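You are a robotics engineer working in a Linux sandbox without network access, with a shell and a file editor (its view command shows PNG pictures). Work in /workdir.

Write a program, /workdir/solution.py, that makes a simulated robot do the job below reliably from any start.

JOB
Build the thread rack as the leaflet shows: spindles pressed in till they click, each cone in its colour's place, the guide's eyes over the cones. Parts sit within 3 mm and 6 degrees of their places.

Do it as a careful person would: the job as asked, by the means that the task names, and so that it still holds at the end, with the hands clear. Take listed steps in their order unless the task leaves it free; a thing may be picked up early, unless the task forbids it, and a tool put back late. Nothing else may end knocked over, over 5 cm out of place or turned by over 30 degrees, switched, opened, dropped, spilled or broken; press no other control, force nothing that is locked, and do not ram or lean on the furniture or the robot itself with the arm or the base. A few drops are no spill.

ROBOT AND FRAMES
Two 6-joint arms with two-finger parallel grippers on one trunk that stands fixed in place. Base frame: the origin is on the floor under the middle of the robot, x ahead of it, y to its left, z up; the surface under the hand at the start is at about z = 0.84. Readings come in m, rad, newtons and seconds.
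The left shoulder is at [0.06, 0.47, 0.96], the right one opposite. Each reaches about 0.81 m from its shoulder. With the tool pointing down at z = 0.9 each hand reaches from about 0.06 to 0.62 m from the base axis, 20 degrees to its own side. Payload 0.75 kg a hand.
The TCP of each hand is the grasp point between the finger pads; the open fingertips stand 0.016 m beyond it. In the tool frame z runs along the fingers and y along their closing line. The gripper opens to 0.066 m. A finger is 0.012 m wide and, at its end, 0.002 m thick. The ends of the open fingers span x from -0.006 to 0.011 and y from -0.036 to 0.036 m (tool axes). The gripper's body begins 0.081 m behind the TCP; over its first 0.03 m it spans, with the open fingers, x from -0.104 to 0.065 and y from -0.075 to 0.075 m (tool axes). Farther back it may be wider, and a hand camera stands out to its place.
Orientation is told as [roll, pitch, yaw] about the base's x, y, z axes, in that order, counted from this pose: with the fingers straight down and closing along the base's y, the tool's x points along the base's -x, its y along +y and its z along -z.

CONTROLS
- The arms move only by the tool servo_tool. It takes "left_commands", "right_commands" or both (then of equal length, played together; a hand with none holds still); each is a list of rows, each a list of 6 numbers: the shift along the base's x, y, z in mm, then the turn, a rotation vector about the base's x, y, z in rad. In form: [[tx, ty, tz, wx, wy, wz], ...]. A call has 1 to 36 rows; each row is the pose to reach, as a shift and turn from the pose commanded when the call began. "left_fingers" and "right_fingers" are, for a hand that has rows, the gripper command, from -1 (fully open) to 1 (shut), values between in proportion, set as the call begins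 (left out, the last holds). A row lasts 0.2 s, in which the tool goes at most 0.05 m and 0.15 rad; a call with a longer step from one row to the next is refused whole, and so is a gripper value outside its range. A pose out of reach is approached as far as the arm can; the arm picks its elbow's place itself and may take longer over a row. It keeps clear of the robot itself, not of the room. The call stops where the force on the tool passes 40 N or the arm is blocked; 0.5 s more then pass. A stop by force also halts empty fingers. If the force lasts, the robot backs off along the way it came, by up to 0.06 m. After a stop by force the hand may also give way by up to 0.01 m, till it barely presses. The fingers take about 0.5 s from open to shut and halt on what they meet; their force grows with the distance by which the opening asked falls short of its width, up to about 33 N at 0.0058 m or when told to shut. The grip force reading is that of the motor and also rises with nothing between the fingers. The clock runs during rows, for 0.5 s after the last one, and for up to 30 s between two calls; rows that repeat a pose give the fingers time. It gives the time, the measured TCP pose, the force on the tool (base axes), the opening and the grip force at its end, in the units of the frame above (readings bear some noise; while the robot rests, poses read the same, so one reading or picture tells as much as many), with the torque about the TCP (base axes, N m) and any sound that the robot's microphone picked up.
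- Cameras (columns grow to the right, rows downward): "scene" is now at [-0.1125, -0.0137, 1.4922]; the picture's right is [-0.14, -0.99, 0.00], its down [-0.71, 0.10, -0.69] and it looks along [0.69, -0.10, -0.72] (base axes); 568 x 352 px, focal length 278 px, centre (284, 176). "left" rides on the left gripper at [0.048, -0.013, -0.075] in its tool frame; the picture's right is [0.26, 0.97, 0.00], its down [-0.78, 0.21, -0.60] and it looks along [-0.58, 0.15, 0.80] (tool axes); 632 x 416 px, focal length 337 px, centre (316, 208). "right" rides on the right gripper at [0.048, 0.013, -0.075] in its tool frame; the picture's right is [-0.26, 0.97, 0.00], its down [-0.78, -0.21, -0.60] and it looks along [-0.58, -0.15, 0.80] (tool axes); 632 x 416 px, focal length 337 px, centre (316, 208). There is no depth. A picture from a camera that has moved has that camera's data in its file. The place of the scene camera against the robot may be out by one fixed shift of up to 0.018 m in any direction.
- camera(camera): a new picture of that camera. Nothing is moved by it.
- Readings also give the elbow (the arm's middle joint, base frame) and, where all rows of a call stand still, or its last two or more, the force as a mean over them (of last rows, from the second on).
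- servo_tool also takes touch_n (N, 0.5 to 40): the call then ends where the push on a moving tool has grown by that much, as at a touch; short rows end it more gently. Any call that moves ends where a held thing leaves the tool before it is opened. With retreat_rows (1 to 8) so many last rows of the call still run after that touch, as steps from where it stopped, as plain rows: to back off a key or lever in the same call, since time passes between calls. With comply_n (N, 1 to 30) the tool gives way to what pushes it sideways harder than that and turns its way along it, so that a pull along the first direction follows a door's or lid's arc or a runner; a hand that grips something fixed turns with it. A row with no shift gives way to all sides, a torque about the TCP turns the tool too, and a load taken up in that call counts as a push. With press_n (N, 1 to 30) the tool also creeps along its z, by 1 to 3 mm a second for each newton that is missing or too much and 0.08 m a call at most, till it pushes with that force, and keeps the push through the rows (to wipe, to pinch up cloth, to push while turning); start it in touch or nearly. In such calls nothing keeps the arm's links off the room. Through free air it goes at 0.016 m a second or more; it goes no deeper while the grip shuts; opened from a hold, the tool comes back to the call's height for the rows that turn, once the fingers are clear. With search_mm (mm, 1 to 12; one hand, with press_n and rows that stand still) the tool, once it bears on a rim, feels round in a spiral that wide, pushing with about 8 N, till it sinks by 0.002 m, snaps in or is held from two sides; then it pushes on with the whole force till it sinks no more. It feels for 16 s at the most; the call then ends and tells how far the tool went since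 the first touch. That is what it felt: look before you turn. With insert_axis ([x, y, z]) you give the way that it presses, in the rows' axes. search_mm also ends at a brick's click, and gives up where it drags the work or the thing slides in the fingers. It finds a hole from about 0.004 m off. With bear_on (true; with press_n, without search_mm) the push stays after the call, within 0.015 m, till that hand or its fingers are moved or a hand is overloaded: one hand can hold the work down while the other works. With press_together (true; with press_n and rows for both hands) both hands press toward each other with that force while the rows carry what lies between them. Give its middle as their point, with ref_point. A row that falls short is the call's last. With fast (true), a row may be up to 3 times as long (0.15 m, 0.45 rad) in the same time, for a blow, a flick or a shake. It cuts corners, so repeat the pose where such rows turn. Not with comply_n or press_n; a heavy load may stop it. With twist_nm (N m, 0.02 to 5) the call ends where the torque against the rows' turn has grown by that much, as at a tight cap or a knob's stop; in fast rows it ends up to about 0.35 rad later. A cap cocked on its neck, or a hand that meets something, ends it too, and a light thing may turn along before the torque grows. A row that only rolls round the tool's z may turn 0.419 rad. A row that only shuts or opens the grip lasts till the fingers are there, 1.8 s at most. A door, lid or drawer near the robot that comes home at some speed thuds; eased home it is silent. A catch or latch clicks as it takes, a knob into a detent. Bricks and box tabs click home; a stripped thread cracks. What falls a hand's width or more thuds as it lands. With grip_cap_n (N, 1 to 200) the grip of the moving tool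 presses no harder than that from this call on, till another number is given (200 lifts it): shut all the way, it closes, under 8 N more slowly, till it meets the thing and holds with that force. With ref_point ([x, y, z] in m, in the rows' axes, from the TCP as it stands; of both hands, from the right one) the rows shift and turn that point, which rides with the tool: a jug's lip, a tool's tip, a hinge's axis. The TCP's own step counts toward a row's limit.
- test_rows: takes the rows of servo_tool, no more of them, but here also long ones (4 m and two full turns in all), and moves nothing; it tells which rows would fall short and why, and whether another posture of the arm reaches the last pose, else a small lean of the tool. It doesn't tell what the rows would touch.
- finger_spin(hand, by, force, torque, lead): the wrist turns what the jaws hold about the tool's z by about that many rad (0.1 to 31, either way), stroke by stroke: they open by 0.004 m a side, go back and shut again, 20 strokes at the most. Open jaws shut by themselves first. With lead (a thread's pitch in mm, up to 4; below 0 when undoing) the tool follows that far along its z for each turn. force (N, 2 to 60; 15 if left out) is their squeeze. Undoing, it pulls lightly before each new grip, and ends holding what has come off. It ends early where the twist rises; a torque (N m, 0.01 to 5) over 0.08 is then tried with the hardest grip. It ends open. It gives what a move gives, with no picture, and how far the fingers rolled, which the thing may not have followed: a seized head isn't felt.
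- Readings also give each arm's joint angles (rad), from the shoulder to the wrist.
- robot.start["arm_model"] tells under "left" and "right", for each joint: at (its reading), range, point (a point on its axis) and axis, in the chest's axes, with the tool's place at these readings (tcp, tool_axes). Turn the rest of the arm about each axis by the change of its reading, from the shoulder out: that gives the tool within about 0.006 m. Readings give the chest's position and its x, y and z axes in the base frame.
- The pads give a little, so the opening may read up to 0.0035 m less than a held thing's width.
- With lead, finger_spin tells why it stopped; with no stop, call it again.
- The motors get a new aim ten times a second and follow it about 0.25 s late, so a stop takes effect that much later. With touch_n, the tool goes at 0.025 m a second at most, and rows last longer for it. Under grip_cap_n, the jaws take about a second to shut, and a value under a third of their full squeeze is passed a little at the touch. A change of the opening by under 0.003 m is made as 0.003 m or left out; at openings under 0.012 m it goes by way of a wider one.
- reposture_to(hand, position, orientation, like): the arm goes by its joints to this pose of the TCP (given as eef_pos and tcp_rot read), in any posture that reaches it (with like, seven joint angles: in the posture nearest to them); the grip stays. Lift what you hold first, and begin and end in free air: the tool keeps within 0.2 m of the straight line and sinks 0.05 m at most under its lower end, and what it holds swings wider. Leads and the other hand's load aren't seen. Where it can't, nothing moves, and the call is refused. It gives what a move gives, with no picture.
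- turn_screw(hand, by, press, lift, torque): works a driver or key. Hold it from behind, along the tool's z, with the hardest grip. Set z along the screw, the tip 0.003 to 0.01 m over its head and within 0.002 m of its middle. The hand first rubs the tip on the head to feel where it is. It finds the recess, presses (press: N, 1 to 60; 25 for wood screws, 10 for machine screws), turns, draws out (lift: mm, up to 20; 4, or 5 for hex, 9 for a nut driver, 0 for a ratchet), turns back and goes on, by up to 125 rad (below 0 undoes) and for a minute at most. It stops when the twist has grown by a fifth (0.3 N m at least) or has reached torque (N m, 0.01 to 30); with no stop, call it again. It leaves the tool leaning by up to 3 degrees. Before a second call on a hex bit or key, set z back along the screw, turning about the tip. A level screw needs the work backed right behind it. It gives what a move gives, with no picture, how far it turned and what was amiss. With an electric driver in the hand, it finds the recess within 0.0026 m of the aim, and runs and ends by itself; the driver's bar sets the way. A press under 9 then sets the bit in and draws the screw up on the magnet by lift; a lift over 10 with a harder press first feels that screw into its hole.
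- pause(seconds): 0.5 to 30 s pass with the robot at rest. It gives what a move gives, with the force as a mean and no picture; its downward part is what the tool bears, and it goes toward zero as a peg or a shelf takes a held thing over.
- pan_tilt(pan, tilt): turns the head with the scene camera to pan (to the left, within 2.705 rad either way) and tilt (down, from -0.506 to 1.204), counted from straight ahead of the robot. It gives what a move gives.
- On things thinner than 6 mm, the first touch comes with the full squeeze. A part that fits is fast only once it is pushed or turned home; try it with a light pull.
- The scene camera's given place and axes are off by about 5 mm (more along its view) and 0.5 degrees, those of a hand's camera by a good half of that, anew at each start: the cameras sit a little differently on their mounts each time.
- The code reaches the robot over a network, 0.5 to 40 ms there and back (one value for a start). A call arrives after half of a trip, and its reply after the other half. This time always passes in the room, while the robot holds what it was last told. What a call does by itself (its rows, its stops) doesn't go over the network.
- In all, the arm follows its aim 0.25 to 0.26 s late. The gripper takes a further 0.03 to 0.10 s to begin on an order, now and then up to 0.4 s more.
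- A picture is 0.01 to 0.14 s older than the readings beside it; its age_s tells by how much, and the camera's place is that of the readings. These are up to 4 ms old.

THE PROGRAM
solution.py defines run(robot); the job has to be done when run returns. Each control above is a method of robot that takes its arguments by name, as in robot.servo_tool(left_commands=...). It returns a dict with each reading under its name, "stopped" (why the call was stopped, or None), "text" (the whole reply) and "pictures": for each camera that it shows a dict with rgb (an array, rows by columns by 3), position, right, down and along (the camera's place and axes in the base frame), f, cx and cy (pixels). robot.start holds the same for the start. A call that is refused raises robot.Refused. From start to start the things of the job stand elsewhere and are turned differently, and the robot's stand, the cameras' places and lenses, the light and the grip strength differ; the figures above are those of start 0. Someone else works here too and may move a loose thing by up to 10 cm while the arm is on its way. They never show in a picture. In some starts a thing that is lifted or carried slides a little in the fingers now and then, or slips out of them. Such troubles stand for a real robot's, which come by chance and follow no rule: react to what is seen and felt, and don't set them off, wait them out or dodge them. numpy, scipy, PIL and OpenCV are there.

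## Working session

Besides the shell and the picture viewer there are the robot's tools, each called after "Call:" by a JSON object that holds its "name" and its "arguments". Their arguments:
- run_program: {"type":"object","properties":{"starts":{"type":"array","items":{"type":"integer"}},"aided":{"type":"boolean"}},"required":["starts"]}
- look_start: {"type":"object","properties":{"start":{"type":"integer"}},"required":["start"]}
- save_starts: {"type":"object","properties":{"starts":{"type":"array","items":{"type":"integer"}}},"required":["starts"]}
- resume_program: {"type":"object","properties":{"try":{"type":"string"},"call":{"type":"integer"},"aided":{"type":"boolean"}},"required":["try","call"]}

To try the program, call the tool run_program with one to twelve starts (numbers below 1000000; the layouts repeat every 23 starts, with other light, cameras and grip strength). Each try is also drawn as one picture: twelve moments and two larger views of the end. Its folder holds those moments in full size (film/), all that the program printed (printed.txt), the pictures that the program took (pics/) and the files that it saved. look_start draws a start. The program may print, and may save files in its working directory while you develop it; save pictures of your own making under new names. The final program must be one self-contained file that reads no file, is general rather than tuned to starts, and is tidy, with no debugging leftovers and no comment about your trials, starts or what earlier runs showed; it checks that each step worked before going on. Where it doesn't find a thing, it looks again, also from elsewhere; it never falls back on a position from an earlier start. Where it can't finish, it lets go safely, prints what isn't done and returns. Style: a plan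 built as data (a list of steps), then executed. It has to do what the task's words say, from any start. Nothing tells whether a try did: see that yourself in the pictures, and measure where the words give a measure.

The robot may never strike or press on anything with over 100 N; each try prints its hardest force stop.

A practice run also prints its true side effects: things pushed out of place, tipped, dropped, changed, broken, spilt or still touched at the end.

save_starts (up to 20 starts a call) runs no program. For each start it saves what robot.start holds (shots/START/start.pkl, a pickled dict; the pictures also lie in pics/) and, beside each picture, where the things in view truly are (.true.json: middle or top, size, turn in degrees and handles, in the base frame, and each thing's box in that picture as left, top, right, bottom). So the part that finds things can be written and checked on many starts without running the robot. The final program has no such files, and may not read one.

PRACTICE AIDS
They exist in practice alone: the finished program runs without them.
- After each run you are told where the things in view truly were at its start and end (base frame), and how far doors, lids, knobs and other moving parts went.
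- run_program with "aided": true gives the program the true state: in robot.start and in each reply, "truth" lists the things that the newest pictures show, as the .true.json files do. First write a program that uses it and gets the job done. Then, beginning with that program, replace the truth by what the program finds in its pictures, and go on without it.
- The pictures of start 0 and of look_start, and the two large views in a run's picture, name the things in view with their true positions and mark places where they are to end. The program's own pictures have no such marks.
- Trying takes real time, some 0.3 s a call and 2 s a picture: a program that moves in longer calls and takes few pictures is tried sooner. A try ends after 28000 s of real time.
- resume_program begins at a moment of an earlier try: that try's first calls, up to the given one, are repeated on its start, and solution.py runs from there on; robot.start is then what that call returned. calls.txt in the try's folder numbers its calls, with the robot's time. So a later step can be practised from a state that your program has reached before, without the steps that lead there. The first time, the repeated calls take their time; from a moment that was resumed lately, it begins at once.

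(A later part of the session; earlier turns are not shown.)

```bash
cd /workdir && cat src/k_handler.py
```

```text
# ---------------------------------------------------------------------------
# Picking things up and putting them in place
# ---------------------------------------------------------------------------
GRIPPED_DOUBT = doubts((2, 0.5, 2), (1.5, 3, 1.5))
CREEP_DOUBT = doubts((0.4, 0.1, 0.4), (0.2, 0.6, 0.2))
KNOCKED_DOUBT = doubts((1, 0.2, 1), (0.6, 2, 0.6))
NUDGED_DOUBT = doubts((1.5, 1.5, 0.2), (0.3, 0.3, 1))
SEATED_DOUBT = doubts((0.7, 0.7, 4), (1, 1, 1))
CLICKED_DOUBT = doubts(0.2, 0.3)
LEANING_DOUBT = doubts(0.4, 1.2)
FEELING_ROUND = [np.zeros(3)] + [rot(Z, 2.4 * i)[:, X] * 0.55 * math.sqrt(i) for i in range(1, 10)]


class Handler(Planner):
    """Carries out the planner's ways, and checks each move by sight and feel."""

    def grasp(self, thing, leg):
        """Closes the fingers on a thing, after two looks at it. Tells whether it was still where it had been."""
        arm, grip, planned, middle = leg.arm, leg.hold.grip, thing.pose, thing.middle
        hold, opening = inverse(planned) @ leg.source.best(leg.index)[1], grip.opening * MM
        ends = arm.reachable([backed(planned @ hold, STANDOFF), planned @ hold])
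        self.failures[arm].append(ends[1])
        self.make_way(arm, ends, opening)
        self.travel(arm, ends[0], opening)
        arm.way_out = backed(planned @ hold, STANDOFF)
        if thing.parent is None:
            thing.loosen(NUDGED_DOUBT, pose(middle))
        for distance in (18 * MM, None):
            self.look(arm, thing)
            swung = norm(gap(planned, thing.pose)[3:]) > 15 * DEG
            if not thing.known or norm(thing.middle - middle) > 12 * MM or swung:
                self.failures[arm].pop()
                self.back_out(arm)
                return False
            if distance:
                arm.slide(backed(thing.pose @ hold, distance))
        goal = lifted(thing.pose @ hold, -grip.dip * MM)
        if not arm.glide(goal, 6 * MM):
            raise Trouble(f"the fingers did not get round the {thing.name}")
        arm.settle(goal, np.array([2, 2, 1.3]) * MM)
        arm.grip = grip
        arm.set_fingers(0)
        if not -6 < arm.width / MM - grip.width < 3:
            thing.missing = thing.parent not in self.arms
            raise Trouble(f"the fingers did not close on the {thing.name}")
        miss = gap(np.eye(4), inverse(arm.pose) @ thing.pose @ hold) * [1, 0, 1, 0, 1, 0]
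        thing.put(arm.pose @ small_move(miss) @ inverse(hold), GRIPPED_DOUBT, arm, arm.pose)
        arm.held, thing.mounted, thing.lost_at = thing, False, None
        self.failures[arm].pop()
        return True

    def pick(self, thing, leg):
        """Grips a thing and takes it up."""
        arm, host, stood = leg.arm, thing.parent, thing.pose
        if self.grasp(thing, leg):
            gripped = arm.tool(arm.planned)
            arm.way_out = lifted(gripped, leg.source.rise)
            if not arm.glide(lifted(arm.way_out, -HOVER), 10 * MM):
                arm.glide(gripped, 5 * MM)
                self.let_go(arm, stood, SEATED_DOUBT, host)
                thing.may_move = host is not self.base
                raise Trouble(f"the {thing.name} is fast")
            self.back_out(arm)
            self.check(arm, arm)

    def back_out(self, arm):
        """Returns from close work to free air."""
        goal, arm.way_out = arm.way_out, None
        if goal is not None:
            arm.slide(goal)

    def let_go(self, arm, where, deviations, parent=None, about=None):
        """Opens the fingers on a thing that stays at this pose, and draws them away."""
        thing, arm.held = arm.held, None
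        thing.put(where, deviations, parent, about)
        self.open_and_leave(arm)

    def open_and_leave(self, arm):
        arm.way_out = backed(arm.tool(arm.planned), STANDOFF)
        arm.set_fingers(arm.grip.opening * MM)
        self.back_out(arm)

    def watch(self, arm, points, poses):
        """Brings the other hand's camera to where it sees these points while the arm works at these poses.
        Returns that hand, or None, which leaves the watching to the head."""
        observer = arm.partner
        busy = [solid for q in arm.angles_for(poses) for solid in arm.solids(q, WIDEST)]
        q = self.vantage(observer, points, (0.17, 0.21, 0.26, 0.32, 0.4), 62 * DEG, self.obstacles() + busy)
        path = None if q is None else self.route(observer, q, WIDEST)
        if path is None:
            return None
        observer.follow(path, WIDEST)
        return observer

    def check(self, arm, *eyes):
        """Looks at the thing in a hand."""
        thing = arm.held
        if not arm.gripping:
            raise Trouble(f"the {thing.name} has slipped out of the fingers")
        thing.loosen(CREEP_DOUBT, arm.pose)
        for eye in eyes:
            gripped, view = inverse(arm.pose) @ thing.pose, self.look(eye)
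            if eye:
                self.refit_held(view, arm, gripped)

    def carrying(self, arm, where):
        """The tool's pose that brings the thing in the hand to this pose."""
        return where @ inverse(arm.held.pose) @ arm.pose

    def carry(self, arm, where, *later):
        """Takes the thing in a hand to a pose, with the other arm clear of it and of the later poses of the tool."""
        self.make_way(arm, arm.angles_for([self.carrying(arm, where), *later]), WIDEST)
        self.travel(arm, arm.reachable(self.carrying(arm, where)))

    def set_down(self, arm, where):
        self.carry(arm, lifted(where, HOVER), self.carrying(arm, where))
        self.check(arm, arm)
        arm.way_out = self.carrying(arm, lifted(where, HOVER))
        arm.glide(self.carrying(arm, lifted(where, -1 * MM)), 5 * MM)
        middle = arm.held.middle
        self.let_go(arm, *self.resting(arm.held.shape, where[:3, :3], middle), about=pose(middle))
        self.look(arm)

    def hand_over(self, giver, where, seat):
        """Holds a thing out at this pose, where the other hand takes it."""
        thing = giver.held
        self.carry(giver, where)
        self.check(giver, giver)
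        leg = self.takeover(thing, giver, giver.q, thing.pose, self.targets(thing, seat))
        if leg.cost == np.inf:
            self.failures[giver].append(giver.q)
            raise Trouble(f"the {thing.name} cannot be handed over")
        if self.grasp(thing, leg):
            giver.held = leg.arm.way_out = None
            self.open_and_leave(giver)
            self.check(leg.arm, leg.arm)

    def fetch(self, things, seat):
        """Gets one of these things into a hand that can mount it, first of all one that sits badly in the seat.
        Returns the arm, and the seat turned to suit it."""
        for _ in range(10):
            chosen = [thing for thing in things if thing.parent in (*self.arms, seat.host)] or things
            for needed in ([seat.host], chosen):
                if not any(thing.known for thing in needed):
                    self.search(needed)
                if not any(thing.known for thing in needed):
                    raise Trouble(f"the {needed[0].name} is nowhere to be seen")
            legs = self.plan_legs([thing for thing in chosen if thing.known], seat)
            leg, thing = legs[0], legs[0].source.thing
            if cost_of(legs) == np.inf:
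                self.clear_the_way(thing, seat)
            elif thing.parent not in self.arms:
                self.pick(thing, leg)
            elif len(legs) == 1:
                return leg.arm, dataclasses.replace(seat, offset=inverse(seat.host.pose) @ leg.end)
            elif leg.target.rise:
                self.set_down(leg.arm, leg.end)
            else:
                self.hand_over(leg.arm, leg.end, seat)
        raise Trouble(f"the {things[0].name} could not be fetched")

    def clear_the_way(self, thing, seat):
        """Moves a loose part aside that keeps the hands from a thing."""
        loose = [other for other in self.located if other.kind.grips and not other.mounted and other is not thing]
        for other in sorted(loose, key=lambda other: norm(other.middle - thing.middle) - other.shape.height)[:3]:
            if thing.parent not in self.arms and cost_of(self.plan_legs([thing], seat, other)) < np.inf:
                return self.put_aside(other, thing.middle)
        if thing.parent not in self.arms:
            thing.seen_close = False
            self.make_sure_of(thing)
        raise Trouble(f"no hand can take the {thing.name} to its place")

    def put_aside(self, thing, shunned=None):
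        """Sets a thing down in a free spot, from where it can be taken again."""
        for _ in range(3):
            sources, legs = self.sources(thing), []
            for spot in self.free_spots(thing, shunned):
                legs.append(self.leg_to(thing, sources, spot, HOVER, (False, True)))
                if sum(leg.cost < np.inf for leg in legs) == 4:
                    break
            if not legs or cheapest(legs).cost == np.inf:
                break
            leg = cheapest(legs)
            if leg.arm.held is thing:
                return self.set_down(leg.arm, leg.end)
            self.pick(thing, leg)
        raise Trouble(f"the {thing.name} cannot be put aside")

    def enter(self, arm, seat):
        """Lines the thing in a hand up over its seat and lets it in a little way. Returns the watching arm."""
        def tool(height, aside=0):
            return self.carrying(arm, moved(seat.pose, UP * (seat.depth + height) + aside))

        def confirm():
            change = gap(poses[0], tool(HOVER))
            if not seat.host.known or norm(change[:3]) > 15 * MM or norm(change[3:]) > 9 * DEG:
                raise Trouble(f"the {thing.name} or its place has moved")

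        thing, poses = arm.held, [tool(HOVER), tool(-seat.depth), backed(tool(-seat.depth), STANDOFF)]
        self.carry(arm, lifted(seat.pose, seat.depth + HOVER), *poses)
        self.failures[arm].append(arm.q)
        mouth, entry = lifted(seat.pose, seat.depth)[:3, 3], min(14 * MM, 0.55 * seat.depth)
        observer = self.watch(arm, mouth + np.outer([2, 10, 20, 35], UP) * MM, poses)
        self.check(arm, arm, observer)
        arm.heard = ""
        for aside in np.array(FEELING_ROUND) * seat.play:
            confirm()
            arm.way_out = tool(HOVER)
            arm.glide(tool(8 * MM, aside), 4.5 * MM)
            self.check(arm, observer)
            confirm()
            arm.glide(tool(2.5 * MM, aside), 2.5 * MM)
            arm.settle(tool(2.5 * MM, aside), np.array([0.7 * seat.play, 0.7 * seat.play, 5 * MM]))
            went_down = arm.glide(tool(-entry, aside), 2.7 * MM)
            if arm.clicked:
                return observer
            if went_down:
                thing.loosen(KNOCKED_DOUBT, arm.pose)
                self.check(arm, arm, observer)
                foot = apply(inverse(seat.pose), thing.pose[:3, 3])
                if foot[Z] < seat.depth - 0.5 * entry and norm(foot[:2]) < 2 * seat.play + 1.5 * MM:
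                    return observer
            arm.glide(tool(HOVER), 6 * MM)
            thing.loosen(KNOCKED_DOUBT, arm.pose)
            self.check(arm, arm, observer)
        raise Trouble(f"the {thing.name} does not go in")

    def press(self, arm, seat):
        """Pushes the thing in a hand down, harder and harder, till it snaps in or slides in the fingers."""
        tool = self.carrying(arm, seat.pose)
        for force in seat.forces:
            if arm.clicked or arm.pose[Z, 3] < tool[Z, 3] - 4 * MM:
                break
            arm.push(tool, seat.pose[:3, 3], force)
        if seat.forces:
            arm.push(tool, seat.pose[:3, 3], 4)

    def mount(self, things, seat):
        """Fetches one of these things and puts it in its seat. Returns the thing."""
        arm, turned_seat = self.fetch(things, seat)
        thing, observer = arm.held, self.enter(arm, turned_seat)
        if not arm.clicked:
            arm.glide(self.carrying(arm, lifted(turned_seat.pose, 1 * MM)), 7 * MM)
        self.press(arm, turned_seat)
        self.leave_in_seat(arm, seat, observer)
        return thing

    def leave_in_seat(self, arm, seat, observer):
        """Lets go of a thing that is down in its seat, and makes sure that it stays there."""
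        thing, host = arm.held, seat.host
        if seat.tips:
            toward_its_weight = -0.7 * MM * seat.pose[:3, X]
            arm.settle(moved(arm.pose, seat.off_plumb(thing) + toward_its_weight), np.array([0.6, 0.6, 5]) * MM)
            host.put(host.parent.pose @ host.offset, LEANING_DOUBT, host.parent)
        for covered in self.things:
            covered.may_move &= not (covered.mounted and (covered.parent is host or covered is host))
        thing.depth, thing.mounted, thing.may_move = seat.depth, True, not (seat.clicks and arm.clicked)
        self.let_go(arm, seat.pose, SEATED_DOUBT if thing.may_move else CLICKED_DOUBT, host)
        self.base.loosen(NUDGED_DOUBT / 2)
        views = [self.look(observer), self.look(arm)]
        thing.mounted, thing.missing = False, thing.may_move and not any(view.sees(thing) for view in views)
        if not self.is_seated(thing, seat):
            raise Trouble(f"the {thing.name} has not gone home")

    def straighten(self, thing, seat):
        """Grips a thing in its seat again, as long as the host under it leans."""
        for _ in range(3):
            if norm(seat.off_plumb(thing)) < 2 * MM:
                return
            leg = self.leg_to(thing, self.sources(thing), thing.pose, 0)
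            if leg.cost < np.inf and self.grasp(thing, leg):
                leg.arm.way_out = lifted(leg.arm.pose, leg.source.rise)
                self.check(leg.arm, leg.arm)
                self.leave_in_seat(leg.arm, seat, None)
        if norm(seat.off_plumb(thing)) > 3 * MM:
            raise Trouble(f"the {seat.host.name} leans")

    @staticmethod
    def is_seated(thing, seat):
        if thing.missing or thing.offset is None or isinstance(thing.parent, Arm) or (seat.clicks and thing.may_move):
            return False
        return norm(thing.pose[:3, 3] - seat.pose[:3, 3]) < 3 * MM and lean(inverse(seat.pose) @ thing.pose) < 5 * DEG

    def recover(self, seats):
        """Gets the hands into free air after a mishap, and notes what they have lost."""
        for arm in self.arms:
            if arm.held and not arm.gripping:
                self.note_fall(arm, seats)
            with contextlib.suppress(Trouble):
                if arm.way_out is not None and not arm.held and arm.grip and arm.width < (arm.grip.opening - 3) * MM:
                    arm.set_fingers(arm.grip.opening * MM)
                self.back_out(arm)
            arm.reset_aim()

    def note_fall(self, arm, seats):
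        """Takes a thing that has left a hand to be straight below, perhaps in one of these seats, till it is seen."""
        thing, arm.held = arm.held, None
        seat = min(seats, key=lambda seat: norm((thing.pose[:3, 3] - seat.pose[:3, 3])[:2]))
        if norm((thing.pose[:3, 3] - seat.pose[:3, 3])[:2]) < 6 * MM:
            thing.put(seat.pose, SEATED_DOUBT, seat.host)
            thing.depth = seat.depth
        else:
            thing.put(*self.resting(thing.shape, rot(Z, heading(thing.pose[:3, X])), thing.middle))
        thing.missing, thing.lost_at = True, thing.middle
        self.robot.pause(seconds=2)
```

```bash
cd /workdir && cat src/l_job.py
```

```text
# ---------------------------------------------------------------------------
# The job
# ---------------------------------------------------------------------------
HEAD_TURNS = [(-0.1, 0.9), (-0.1, 0.8), (0.1, 1.0), (-0.3, 0.9), (0.3, 0.85)]
TRIES = 6
SURVEY_SPOTS = [((0, 250), 0.2), ((-50, 420), 0.1), ((30, 60), 0.5)]


@dataclasses.dataclass(frozen=True)
class Step:
    part: str
    place: str


KIT = ([("base", BASE_KIND, 1)] + [(colour + " cone", kind, 1) for colour, kind in CONE_KINDS.items()]
       + [("pad", PAD_KIND, 3), ("holder", HOLDER_KIND, 3), ("spindle", SPINDLE_KIND, 3),
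          ("guide", GUIDE_KIND, 1), ("mast", MAST_KIND, 1)])
PLAN = ([Step("spindle", place) for place in ("right", "middle", "left")]
        + [Step("pad", place) for place in ("right", "middle", "left")]
        + [Step("holder", place) for place in ("left", "middle", "right")]
        + [Step("red cone", "left"), Step("yellow cone", "middle"), Step("blue cone", "right"),
           Step("mast", "socket"), Step("guide", "socket")])


def at(x, y, z=0):
    return pose(np.array([x, y, z]) * MM)


class Job(Handler):
    """The kit, and how far the plan has got."""

    def __init__(self, robot):
        super().__init__(robot)
        for name, kind, count in KIT:
            for _ in range(count):
                self.add(name, kind)
        self.stands = [self.add("stand", Kind(shape)) for shape in (STAND, STAND, STAND, MAST_BLOCK)]
        (self.base,), (self.mast,), self.done = self.named("base"), self.named("mast"), {}

    def named(self, name):
        return [thing for thing in self.things if thing.name == name]

    def map_table(self, view):
        """Locates the stands on the board, with the parts in them, and then all the loose parts."""
        standing = self.named("spindle") + [self.mast]
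        for stand, part, place in zip(self.stands, standing, STAND_PLACES + [MAST_BLOCK_PLACE]):
            stand.put(self.board.pose @ at(*place), doubts(0.1, 0.1), self.board)
            part.put(stand.pose, doubts(0.2, 0.5), stand)
            part.depth = stand.shape.height
        self.study(view, self.located, [self.board])
        self.furniture[1:] = [(TABLE_TOP, self.board.pose), (LEAFLET, self.board.pose)]
        self.balance(view)
        self.seek(view)

    def survey(self):
        """Finds all parts with the head, and then looks at them with both hands, which also calibrates these."""
        for arm in self.arms:
            arm.reset_aim()
            arm.follow(joint_path(arm, [arm.q, arm.q + [0, -0.25, 0, 0, 0, 0]]))
            self.park(arm)
        for pan, tilt in HEAD_TURNS:
            self.turn_head(pan, tilt)
            view = self.snapshot(None)
            if self.find_board(view):
                break
        else:
            raise Trouble("the kit's board is not in sight")
        self.map_table(view)
        for arm in self.arms:
            for (x, y), steepness in SURVEY_SPOTS:
                self.inspect(arm, apply(self.board.pose, np.array([x, y * arm.side, 20]) * MM), steepness)
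        for thing in self.things:
            if thing.kind.stances:
                self.make_sure_of(thing)

    def seat(self, step):
        """Where the part of a step belongs."""
        if step.part == "spindle":
            return Seat(self.base, at(*HOLE_PLACES[step.place], 3), 15 * MM, 1 * MM, tuple(range(8, 37, 3)), True)
        if step.part == "mast":
            return Seat(self.base, at(*SOCKET_PLACE, 18), 26 * MM, 1.2 * MM, (6, 10))
        if step.part == "guide":
            return Seat(self.mast, at(0, 0, 180.5), 19.5 * MM, 1.5 * MM, (6,), tips=True)
        height = 15 if step.part == "pad" else 24
        return Seat(self.done[Step("spindle", step.place)], at(0, 0, height), (90 - height) * MM,
                    (3 if "cone" in step.part else 1.5) * MM)

    def next_step(self):
        """The first step that is not done, or whose part has left its seat since; None at the end of the plan."""
        self.board.loosen(NUDGED_DOUBT / 4)
        view = self.look()
        for step, thing in list(self.done.items()):
            if thing.may_move and view.misses(thing, 0.5):
                print(f"{step.part}, {step.place}: no longer seen in its place")
                thing.mounted, thing.missing, thing.lost_at = False, True, thing.middle
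                del self.done[step]
        return next((step for step in PLAN if step not in self.done), None)

    def carry_out(self, step):
        """Mounts one part, trying anew after a mishap."""
        seat = self.seat(step)
        things = [thing for thing in self.named(step.part) if not thing.mounted]
        self.failures = {arm: [] for arm in self.arms}
        for tries_left in range(TRIES)[::-1]:
            try:
                for thing in things:
                    if not thing.known:
                        self.make_sure_of(thing)
                home = [thing for thing in things if self.is_seated(thing, seat)]
                thing = home[0] if home else self.mount(things, seat)
                if seat.tips:
                    self.straighten(thing, seat)
                self.done[step], thing.mounted = thing, True
                return
            except Trouble as trouble:
                print(f"{step.part}, {step.place}: {trouble}")
                self.recover([seat] + [Seat(stand, pose(), stand.shape.height, 0) for stand in self.stands])
                if not tries_left:
                    raise
                self.look()

    def finish(self):
        """Sets down what the hands still hold, and takes them away from the work."""
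        for arm in self.arms:
            with contextlib.suppress(Trouble, self.robot.Refused):
                if arm.held:
                    self.put_aside(arm.held)
        for arm in self.arms * 2:
            with contextlib.suppress(Trouble, self.robot.Refused):
                self.park(arm)


def run(robot):
    job = Job(robot)
    try:
        job.survey()
        for step in itertools.islice(iter(job.next_step, None), len(PLAN) + TRIES):
            job.carry_out(step)
    except (Trouble, robot.Refused) as trouble:
        print(f"Giving up: {trouble}")
    job.finish()
    undone = [f"{step.part} ({step.place})" for step in PLAN if step not in job.done]
    print("Not done: " + ", ".join(undone) if undone else "The thread rack is built.")
```

```bash
cd /workdir && cat src/f_arm.py src/g_cell.py
```

```text
# ---------------------------------------------------------------------------
# An arm: its calibration, and moves that allow for the softness and friction of its joints
# ---------------------------------------------------------------------------
class Trouble(Exception):
    """A step did not go as meant."""


JOINT_SIGNS = {"left": np.array([-1, 1, 1, -1, 1, -1]), "right": np.ones(6)}
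JOINT_OFFSET_DOUBT = np.full(6, 0.025)
JOINT_SAG_DOUBT = np.array([0, 0.004, 0.005, 0.03, 0.03, 0.03])
JOINT_PLAY_DOUBT = np.array([0, 0, 0, 0.008, 0.008, 0.008])
NEARBY_DOUBT = doubts(0.7, 0.25)
SAG = np.array([0, 0.0036, 0.0033, 0.018, 0.014, 0.0])
FRICTION = np.array([0.005, 0.004, 0.004, 0.005, 0.005, 0.005])
LOAD_FRICTION = np.array([0, 0.0018, 0.0018, 0, 0, 0])
SOFTNESS = np.array([0.0036, 0.0036, 0.0033, 0.018, 0.014, 0.014])


class Arm(Body):
    """Its pose is where the tool truly is; q are the joint angles as read."""
    known = True

    def __init__(self, robot, belief, name):
        super().__init__(belief, name)
        self.robot, self.side = robot, SIDES[name]
        self.shoulder = SHOULDER * [1, self.side, 1]
        self.errors = belief.add(np.r_[JOINT_OFFSET_DOUBT, JOINT_SAG_DOUBT, JOINT_PLAY_DOUBT])
        belief.fade(self.part, 0, np.diag(NEARBY_DOUBT ** 2))
        self.fingers = {side: Body(belief, "finger", FINGERS[side], 1.0 * MM) for side in (1, -1)}
        self.q = self.planned = self.aim = self.held = self.grip = self.partner = self.way_out = None
        self.trim, self.heard, self.pose_key, self.last_pose = np.zeros(3), "", None, None
        self.read(robot.start)
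        self.camera = Body(belief, name)
        self.camera.put(self.pose @ camera_mount(self.side), doubts((2, 2, 3.5), 0.35), self)

    # -- calibration --
    def error_terms(self, q):
        load = weight_torques(self.shoulder, q)
        return np.stack([np.ones_like(load), load, np.tanh(load / 0.05)], -2)

    def bend(self, q):
        return (self.error_terms(q) * self.belief.value[self.errors].reshape(3, 6)).sum(-2)

    def tool(self, q):
        return links(self.shoulder, q + self.bend(q))[0] @ small_move(self.belief.value[self.part])

    def angles_for(self, poses):
        true = joint_angles(self.shoulder, np.asarray(poses) @ inverse(small_move(self.belief.value[self.part])))
        return true - self.bend(true - self.bend(true))

    @property
    def pose(self):
        key = (self.q.tobytes(), self.belief.value[self.part.start:self.errors.stop].tobytes())
        if key != self.pose_key:
            self.pose_key, self.last_pose = key, self.tool(self.q)
        return self.last_pose

    def sway(self):
        out = np.zeros((6, len(self.belief.value)))
        twists = joint_twists(self.shoulder, self.q + self.bend(self.q))
        out[:, self.errors] = np.tile(twists.T, 3) * self.error_terms(self.q).ravel()
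        out[:, self.part] = adjoint(self.pose)
        return out

    def jolt_doubt(self):
        return doubts(2.5, 0.6), None

    def read(self, reply):
        """Takes over the readings of a reply."""
        rotation = Rotation.from_euler("xyz", reply[self.name + "_tcp_rot"]).as_matrix() @ TOOL_DOWN
        q = joint_angles(self.shoulder, pose(reply[self.name + "_eef_pos"], rotation))
        if self.q is not None:
            self.belief.fade(self.part, math.exp(-norm(q - self.q) / 0.8 - 0.003), np.diag(NEARBY_DOUBT ** 2))
        self.q, self.width, self.force = q, reply[self.name + "_gripper_width"], np.array(reply[self.name + "_force"])
        for side, finger in self.fingers.items():
            finger.put(self.pose @ pose((0, side * self.width / 2, 0)), doubts((0.1, 0.3, 0.1), 0.2), self)

    def solids(self, q=None, width=None):
        """(shape, pose) of the palm, the camera's case, the limbs and, last, the two fingers."""
        q, width = self.q if q is None else q, self.width if width is None else width
        tool, _, points = links(self.shoulder, q + self.bend(q))
        return ([(PALM, tool), (CAMERA_CASES[self.side], tool)]
                + [(ball, pose(at)) for ball, at in zip(LIMB_BALLS, LIMB_WEIGHTS @ points)]
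                + [(FINGERS[side], tool @ pose((0, side * width / 2, 0))) for side in (1, -1)])

    # -- moves --
    def take_reply(self, reply):
        self.read(reply)
        self.partner.read(reply)
        self.heard += str(reply.get("heard") or "")
        return reply

    def lead(self, q, way):
        """How far a joint's aim must lie beyond q for it to stay (way 0) or to move (way 1 or -1)."""
        load = weight_torques(self.shoulder, q)
        return -SAG * load + way * (FRICTION + LOAD_FRICTION * np.abs(load))

    def reset_aim(self):
        """Makes the aim known again after a call that left it open. The tool must be in free air."""
        aim = self.q + self.lead(self.q, 0)
        tool = links(self.shoulder, aim)[0]
        angles = Rotation.from_matrix(tool[:3, :3] @ TOOL_DOWN).as_euler("xyz")
        self.take_reply(self.robot.reposture_to(
            hand=self.name, position=tool[:3, 3].tolist(), orientation=angles.tolist(),
            like=np.insert(aim * JOINT_SIGNS[self.name], 2, 0).tolist()))
        self.aim, self.planned = tool, self.q

    def send(self, aims, opening=None):
        """Plays tool poses as rows, in as many calls as they need."""
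        poses = [self.aim]
        for aim in aims:
            step = gap(poses[-1], aim)
            poses += between(poses[-1], aim, int(max(norm(step[:3]) / 0.048, norm(step[3:]) / 0.125)) + 1)
        fingers = {} if opening is None else {self.name + "_fingers": float(np.clip(1 - 2 * opening / WIDEST, -1, 1))}
        poses.pop(0)
        while poses:
            rows = np.array([gap(self.aim, p) for p in poses[:36]]) * [1000, 1000, 1000, 1, 1, 1]
            rows = rows[:np.argmax(np.r_[norm(rows[:, 3:]) > 1.6, True])]
            reply = self.take_reply(self.robot.servo_tool(**{self.name + "_commands": rows.tolist()}, **fingers))
            if reply["stopped"]:
                self.aim, self.planned = links(self.shoulder, self.q)[0], self.q
                raise Trouble(f"the {self.name} arm was stopped: {reply['stopped']}")
            if "out of reach" in reply["text"]:
                self.aim, self.planned = links(self.shoulder, self.q + self.lead(self.q, 0))[0], self.q
                raise Trouble(f"the {self.name} arm fell short")
            self.aim, poses = poses[len(rows) - 1], poses[len(rows):]

    def follow(self, path, opening=None):
        """Goes through closely spaced joint angles without looking at the readings on the way."""
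        ways = np.tanh(np.diff(path, axis=0, prepend=[self.q]) / 0.002)
        self.send(links(self.shoulder, path + self.lead(path, ways))[0], opening)
        self.planned, self.trim = path[-1], np.zeros(3)

    def slide(self, goal):
        """Moves the tool along a straight line, or as near it as the joints go, slowly, in one go."""
        start = self.tool(self.planned)
        count = int(norm(gap(start, goal) * [1, 1, 1, 0.15, 0.15, 0.15]) / (8 * MM)) + 1
        self.follow(np.clip(self.angles_for(between(start, goal, count)), LOWEST - SPARE, HIGHEST + SPARE))

    def reachable(self, poses):
        q = self.angles_for(poses)
        if joint_room(q).min() < -SPARE:
            raise Trouble(f"the {self.name} arm does not reach")
        return q

    def lagging(self, q):
        """Which way, and how clearly, shoulder and elbow have yet to turn to reach these angles."""
        behind = (q - self.q) * (LOAD_FRICTION > 0) / 0.003
        return behind - np.clip(behind, -1, 1)

    def step(self, goal):
        """One short move that also takes out what the last one missed. The waist would stick on a
        small turn and then jump, so the wrist makes up for it."""
        plan, aim = self.reachable(goal), moved(goal, self.trim)
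        q, way = self.angles_for(aim), np.tanh((plan - self.planned) / 0.001 + self.lagging(plan))
        off = q[0] - self.q[0]
        way[0] = 0.6 * np.sign(off) * (abs(off) > 0.006)
        if not way[0]:
            sideways = np.cross(UP, apply(aim, [0, 0, -HAND]) - self.shoulder)
            q = self.angles_for(moved(aim, 0, np.cross(aim[:3, Z], sideways) * off / HAND))
        self.send([links(self.shoulder, q + self.lead(q, way))[0]])
        self.planned, miss = plan, goal[:3, 3] - self.pose[:3, 3]
        if not way[0]:
            self.trim = np.clip(self.trim + 0.5 * miss, -5 * MM, 5 * MM)
        return miss

    def glide(self, goal, stride):
        """Moves the tool along a straight line in corrected steps. False if something holds it up."""
        start = self.tool(self.planned)
        way = goal[:3, 3] - start[:3, 3]
        for target in between(start, goal, int(norm(way) / stride) + 1):
            lag = self.step(target) @ unit(way)
            if lag > 11 * MM or (lag > 4 * MM and self.force[Z] * unit(way)[Z] < -7):
                return False
        return True

    def settle(self, goal, play):
        """Takes out what is left of a miss; play is what may stay of it, along x, y and z."""
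        for _ in range(3):
            if norm((goal[:3, 3] - self.pose[:3, 3]) / play) > 1:
                self.step(goal)

    def push(self, tool, point, force):
        """Bears straight down through a point, and steers the tool back over this pose."""
        q = self.reachable(moved(tool, (tool - self.pose)[:3, 3] * [0.4, 0.4, -1]))
        torques = joint_twists(self.shoulder, q) @ np.r_[-force * UP, np.cross(point, -force * UP)]
        self.send([links(self.shoulder, q + self.lead(q, np.tanh(self.lagging(q))) + SOFTNESS * torques)[0]] * 2)
        self.planned, self.trim = self.q, np.zeros(3)

    def set_fingers(self, opening):
        self.send([self.aim] * 4, opening)

    @property
    def gripping(self):
        return self.width > (0.55 * self.grip.width - 1) * MM

    @property
    def clicked(self):
        return self.heard.rfind("snap") > self.heard.rfind("pop")
# ---------------------------------------------------------------------------
# The work cell: what stands where, and how the arms get about in it
# ---------------------------------------------------------------------------
TRAVEL_ROOM = 22 * MM
PARKED = np.array([0.3, -0.5, 1.65])


class Thing(Body):
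    """A thing on the table; depth is how far it must rise to come free of its parent."""

    def __init__(self, belief, name, kind):
        super().__init__(belief, name, kind.shape)
        self.kind, self.depth, self.mounted, self.may_move = kind, 0.0, False, kind.loose
        self.lost_at, self.seen_close, self.right_way_round = None, False, math.inf

    def put(self, where, deviations, parent=None, about=None):
        super().put(where, deviations, parent, about)
        self.shape = self.kind.shape
        if self.kind.soft and isinstance(parent, Arm):
            self.shape = Squashed(self.shape, self.offset[Y, :3], (parent.width + PADS_GIVE) / parent.grip.width / MM)

    def jolt_doubt(self):
        if isinstance(self.parent, Arm):
            return doubts((4, 1.5, 4), (2, 4, 2)), self.parent.pose
        if self.parent:
            return doubts((1, 1, 3 if self.parent.kind.loose else 0.5), (2, 2, 3)), None
        return doubts((5, 5, 0.5), (0.5, 0.5, 4)), pose(self.middle)


@functools.cache
def hand_skin(side, width):
    """Points all over a hand whose fingers stand this many millimetres apart."""
    finger = np.vstack([s.skin(spacing * MM) for s, spacing in zip(FINGERS[1].solids, (5, 11, 14))])
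    finger[:, Y] += width * MM / 2
    body = [s.skin(14 * MM) for s in PALM.solids + CAMERA_CASES[side].solids]
    return np.vstack([finger, finger * [1, -1, 1], *body])


def clearance(arm, q, width, obstacles, load=None):
    """Least distance from the obstacles for each set of joint angles; load is (shape, pose in the tool)."""
    q = np.atleast_2d(q)
    tools, _, joints = links(arm.shoulder, q + arm.bend(q))
    skin = hand_skin(arm.side, round(width / MM))
    margins = np.minimum(0.07 * norm(skin[:, [X, Z]] - [0.004, 0.016]), 0.008)
    if load:
        skin = np.vstack([skin, apply(load[1], load[0].skin)])
        margins = np.pad(margins, (0, len(skin) - len(margins)))
    hand = skin @ np.swapaxes(tools[:, :3, :3], 1, 2) + tools[:, None, :3, 3]
    room = norm(hand[:, ::8, :2] - arm.shoulder[:2]).min(1) - 0.12
    limb_radii = np.array([ball.solids[0].r for ball in LIMB_BALLS[2:]]) + 0.008
    for points, sizes in ((hand, margins), (LIMB_WEIGHTS[2:] @ joints, limb_radii)):
        low, high = points.min(1), points.max(1)
        for shape, where in obstacles:
            corners, rim = apply(where, shape.corners), 0.03 + sizes.max()
            box = corners.min(0) - rim, corners.max(0) + rim
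            near = np.flatnonzero(((high > box[0]) & (low < box[1])).all(1))
            i, k = np.nonzero(((points[near] > box[0]) & (points[near] < box[1])).all(2))
            if len(i):
                np.minimum.at(room, near[i], shape.distance(apply(inverse(where), points[near[i], k])) - sizes[k])
    return np.minimum(room, 0.03)


def joint_path(arm, corners):
    """Joint angles, a row apart, along straight legs, slow at both ends."""
    fine = np.vstack([corners[:1]] + [np.linspace(a, b, 41)[1:] for a, b in zip(corners, corners[1:])])
    places = links(arm.shoulder, fine)[0][:, :3, 3]
    reach, spin = (0.026, 0.09) if arm.held else (0.034, 0.115)
    rows = np.maximum(norm(np.diff(places, axis=0)) / reach, norm(np.diff(fine, axis=0)) / spin)
    rows = np.r_[0, np.cumsum(rows + 1e-9)]
    ramp = np.arange(1, int(rows[-1]) + 5)
    pace = np.cumsum(np.minimum(1, np.minimum(ramp, ramp[::-1]) / 4))
    return np.array([np.interp(pace / pace[-1] * rows[-1], rows, joint) for joint in fine.T]).T


class Cell:
    """The arms and the things, and free ways among them."""

    def __init__(self, robot):
        self.robot, self.belief = robot, Belief()
        self.arms = [Arm(robot, self.belief, name) for name in SIDES]
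        self.arms[0].partner, self.arms[1].partner = self.arms[::-1]
        self.things, self.furniture = [], [(DECK, pose()), (TABLE_TOP, pose((0.4, 0, BOARD_TOP)))]
        self.board = self.add("board", Kind(BOARD, floor=True))
        self.dice = np.random.default_rng(0)

    def add(self, name, kind):
        self.things.append(Thing(self.belief, name, kind))
        return self.things[-1]

    @property
    def located(self):
        return [thing for thing in self.things if thing.known]

    @property
    def placed(self):
        """The located things, and the missing ones at their likeliest places."""
        return [thing for thing in self.things if thing.offset is not None]

    def obstacles(self, *without):
        return self.furniture + [(thing.shape, thing.pose) for thing in self.placed if thing not in without]

    def detours(self, arm, start, goal):
        """Sets of joint angles to pass through on a way, the plainest first."""
        def raised(q, height, back=0.0):
            return np.clip(arm.angles_for(lifted(backed(arm.tool(q), back), height)), LOWEST, HIGHEST)

        def nudged(q):
            return raised(q, *self.dice.uniform(0, 0.05, 2) * self.dice.integers(0, 2, 2))

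        def drawn_back(q, angle):
            return np.clip(q + [0, -angle, 0.6 * angle, 0, 0, 0], LOWEST, HIGHEST)

        yield []
        for height in (0.03, 0.07, 0.12, 0.2):
            yield [raised((start + goal) / 2, height)]
            yield [raised(start, height), raised(goal, height)]
            yield [drawn_back(start, 3 * height), drawn_back(goal, 3 * height)]
        for _ in range(60):
            vias = [drawn_back(raised(q, self.dice.uniform(0, 0.1)), self.dice.uniform(0, 0.8)) for q in (start, goal)]
            vias = [np.clip(q + self.dice.normal(0, 0.12, 6), LOWEST, HIGHEST) for q in vias]
            yield [nudged(start), *vias, nudged(goal)]

    def route(self, arm, goal, width):
        """A path with room to spare all the way, failing that the roomiest one that is free, or None."""
        obstacles = self.obstacles(arm.held) + arm.partner.solids()
        load = arm.held and (arm.held.shape, inverse(arm.pose) @ arm.held.pose)
        ends = clearance(arm, [arm.q, goal], width, obstacles, load)
        if ends[1] < -1 * MM:
            return None
        best, most = None, 0.0
        for vias in self.detours(arm, arm.q, goal):
            path = joint_path(arm, [arm.q, *vias, goal])
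            places = links(arm.shoulder, np.vstack([arm.q, path]))[0][:, :3, 3]
            gone = np.cumsum(norm(np.diff(places, axis=0)))
            needed = np.minimum(TRAVEL_ROOM, np.minimum(ends[0] + 0.15 * gone, ends[1] + 0.15 * (gone[-1] - gone)))
            room = clearance(arm, path, width, obstacles, load) + 2.5 * MM
            if (room > needed).all():
                return path
            spare = np.min((room - np.minimum(needed, 9 * MM))[room <= needed])
            if spare > most:
                best, most = path, spare
        return best

    def travel(self, arm, goal, opening=None):
        """Takes an arm to these joint angles, after the other arm has made way if need be."""
        width = max(arm.width, opening or 0)
        path = self.route(arm, goal, width)
        if path is None and not arm.partner.held and self.park(arm.partner):
            path = self.route(arm, goal, width)
        if path is None:
            raise Trouble(f"the {arm.name} arm has no free way")
        arm.follow(path, opening)

    def park(self, arm):
        """Draws an arm back to its own side. Tells whether it had to move."""
        goal = np.r_[PARKED * [arm.side, 1, 1], np.clip(arm.q[3], -0.6, 0.6), 1.0, arm.q[5]]
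        if norm(goal[:3] - arm.q[:3]) < 0.1:
            return False
        path = self.route(arm, np.clip(goal, LOWEST, HIGHEST), arm.width)
        if path is None:
            raise Trouble(f"the {arm.name} arm has no free way back")
        arm.follow(path)
        return True

    def make_way(self, arm, q, width):
        """Parks the other arm if it is idle and near where this one is about to work."""
        if not arm.partner.held and clearance(arm, q, width, arm.partner.solids()).min() < 20 * MM:
            self.park(arm.partner)
```

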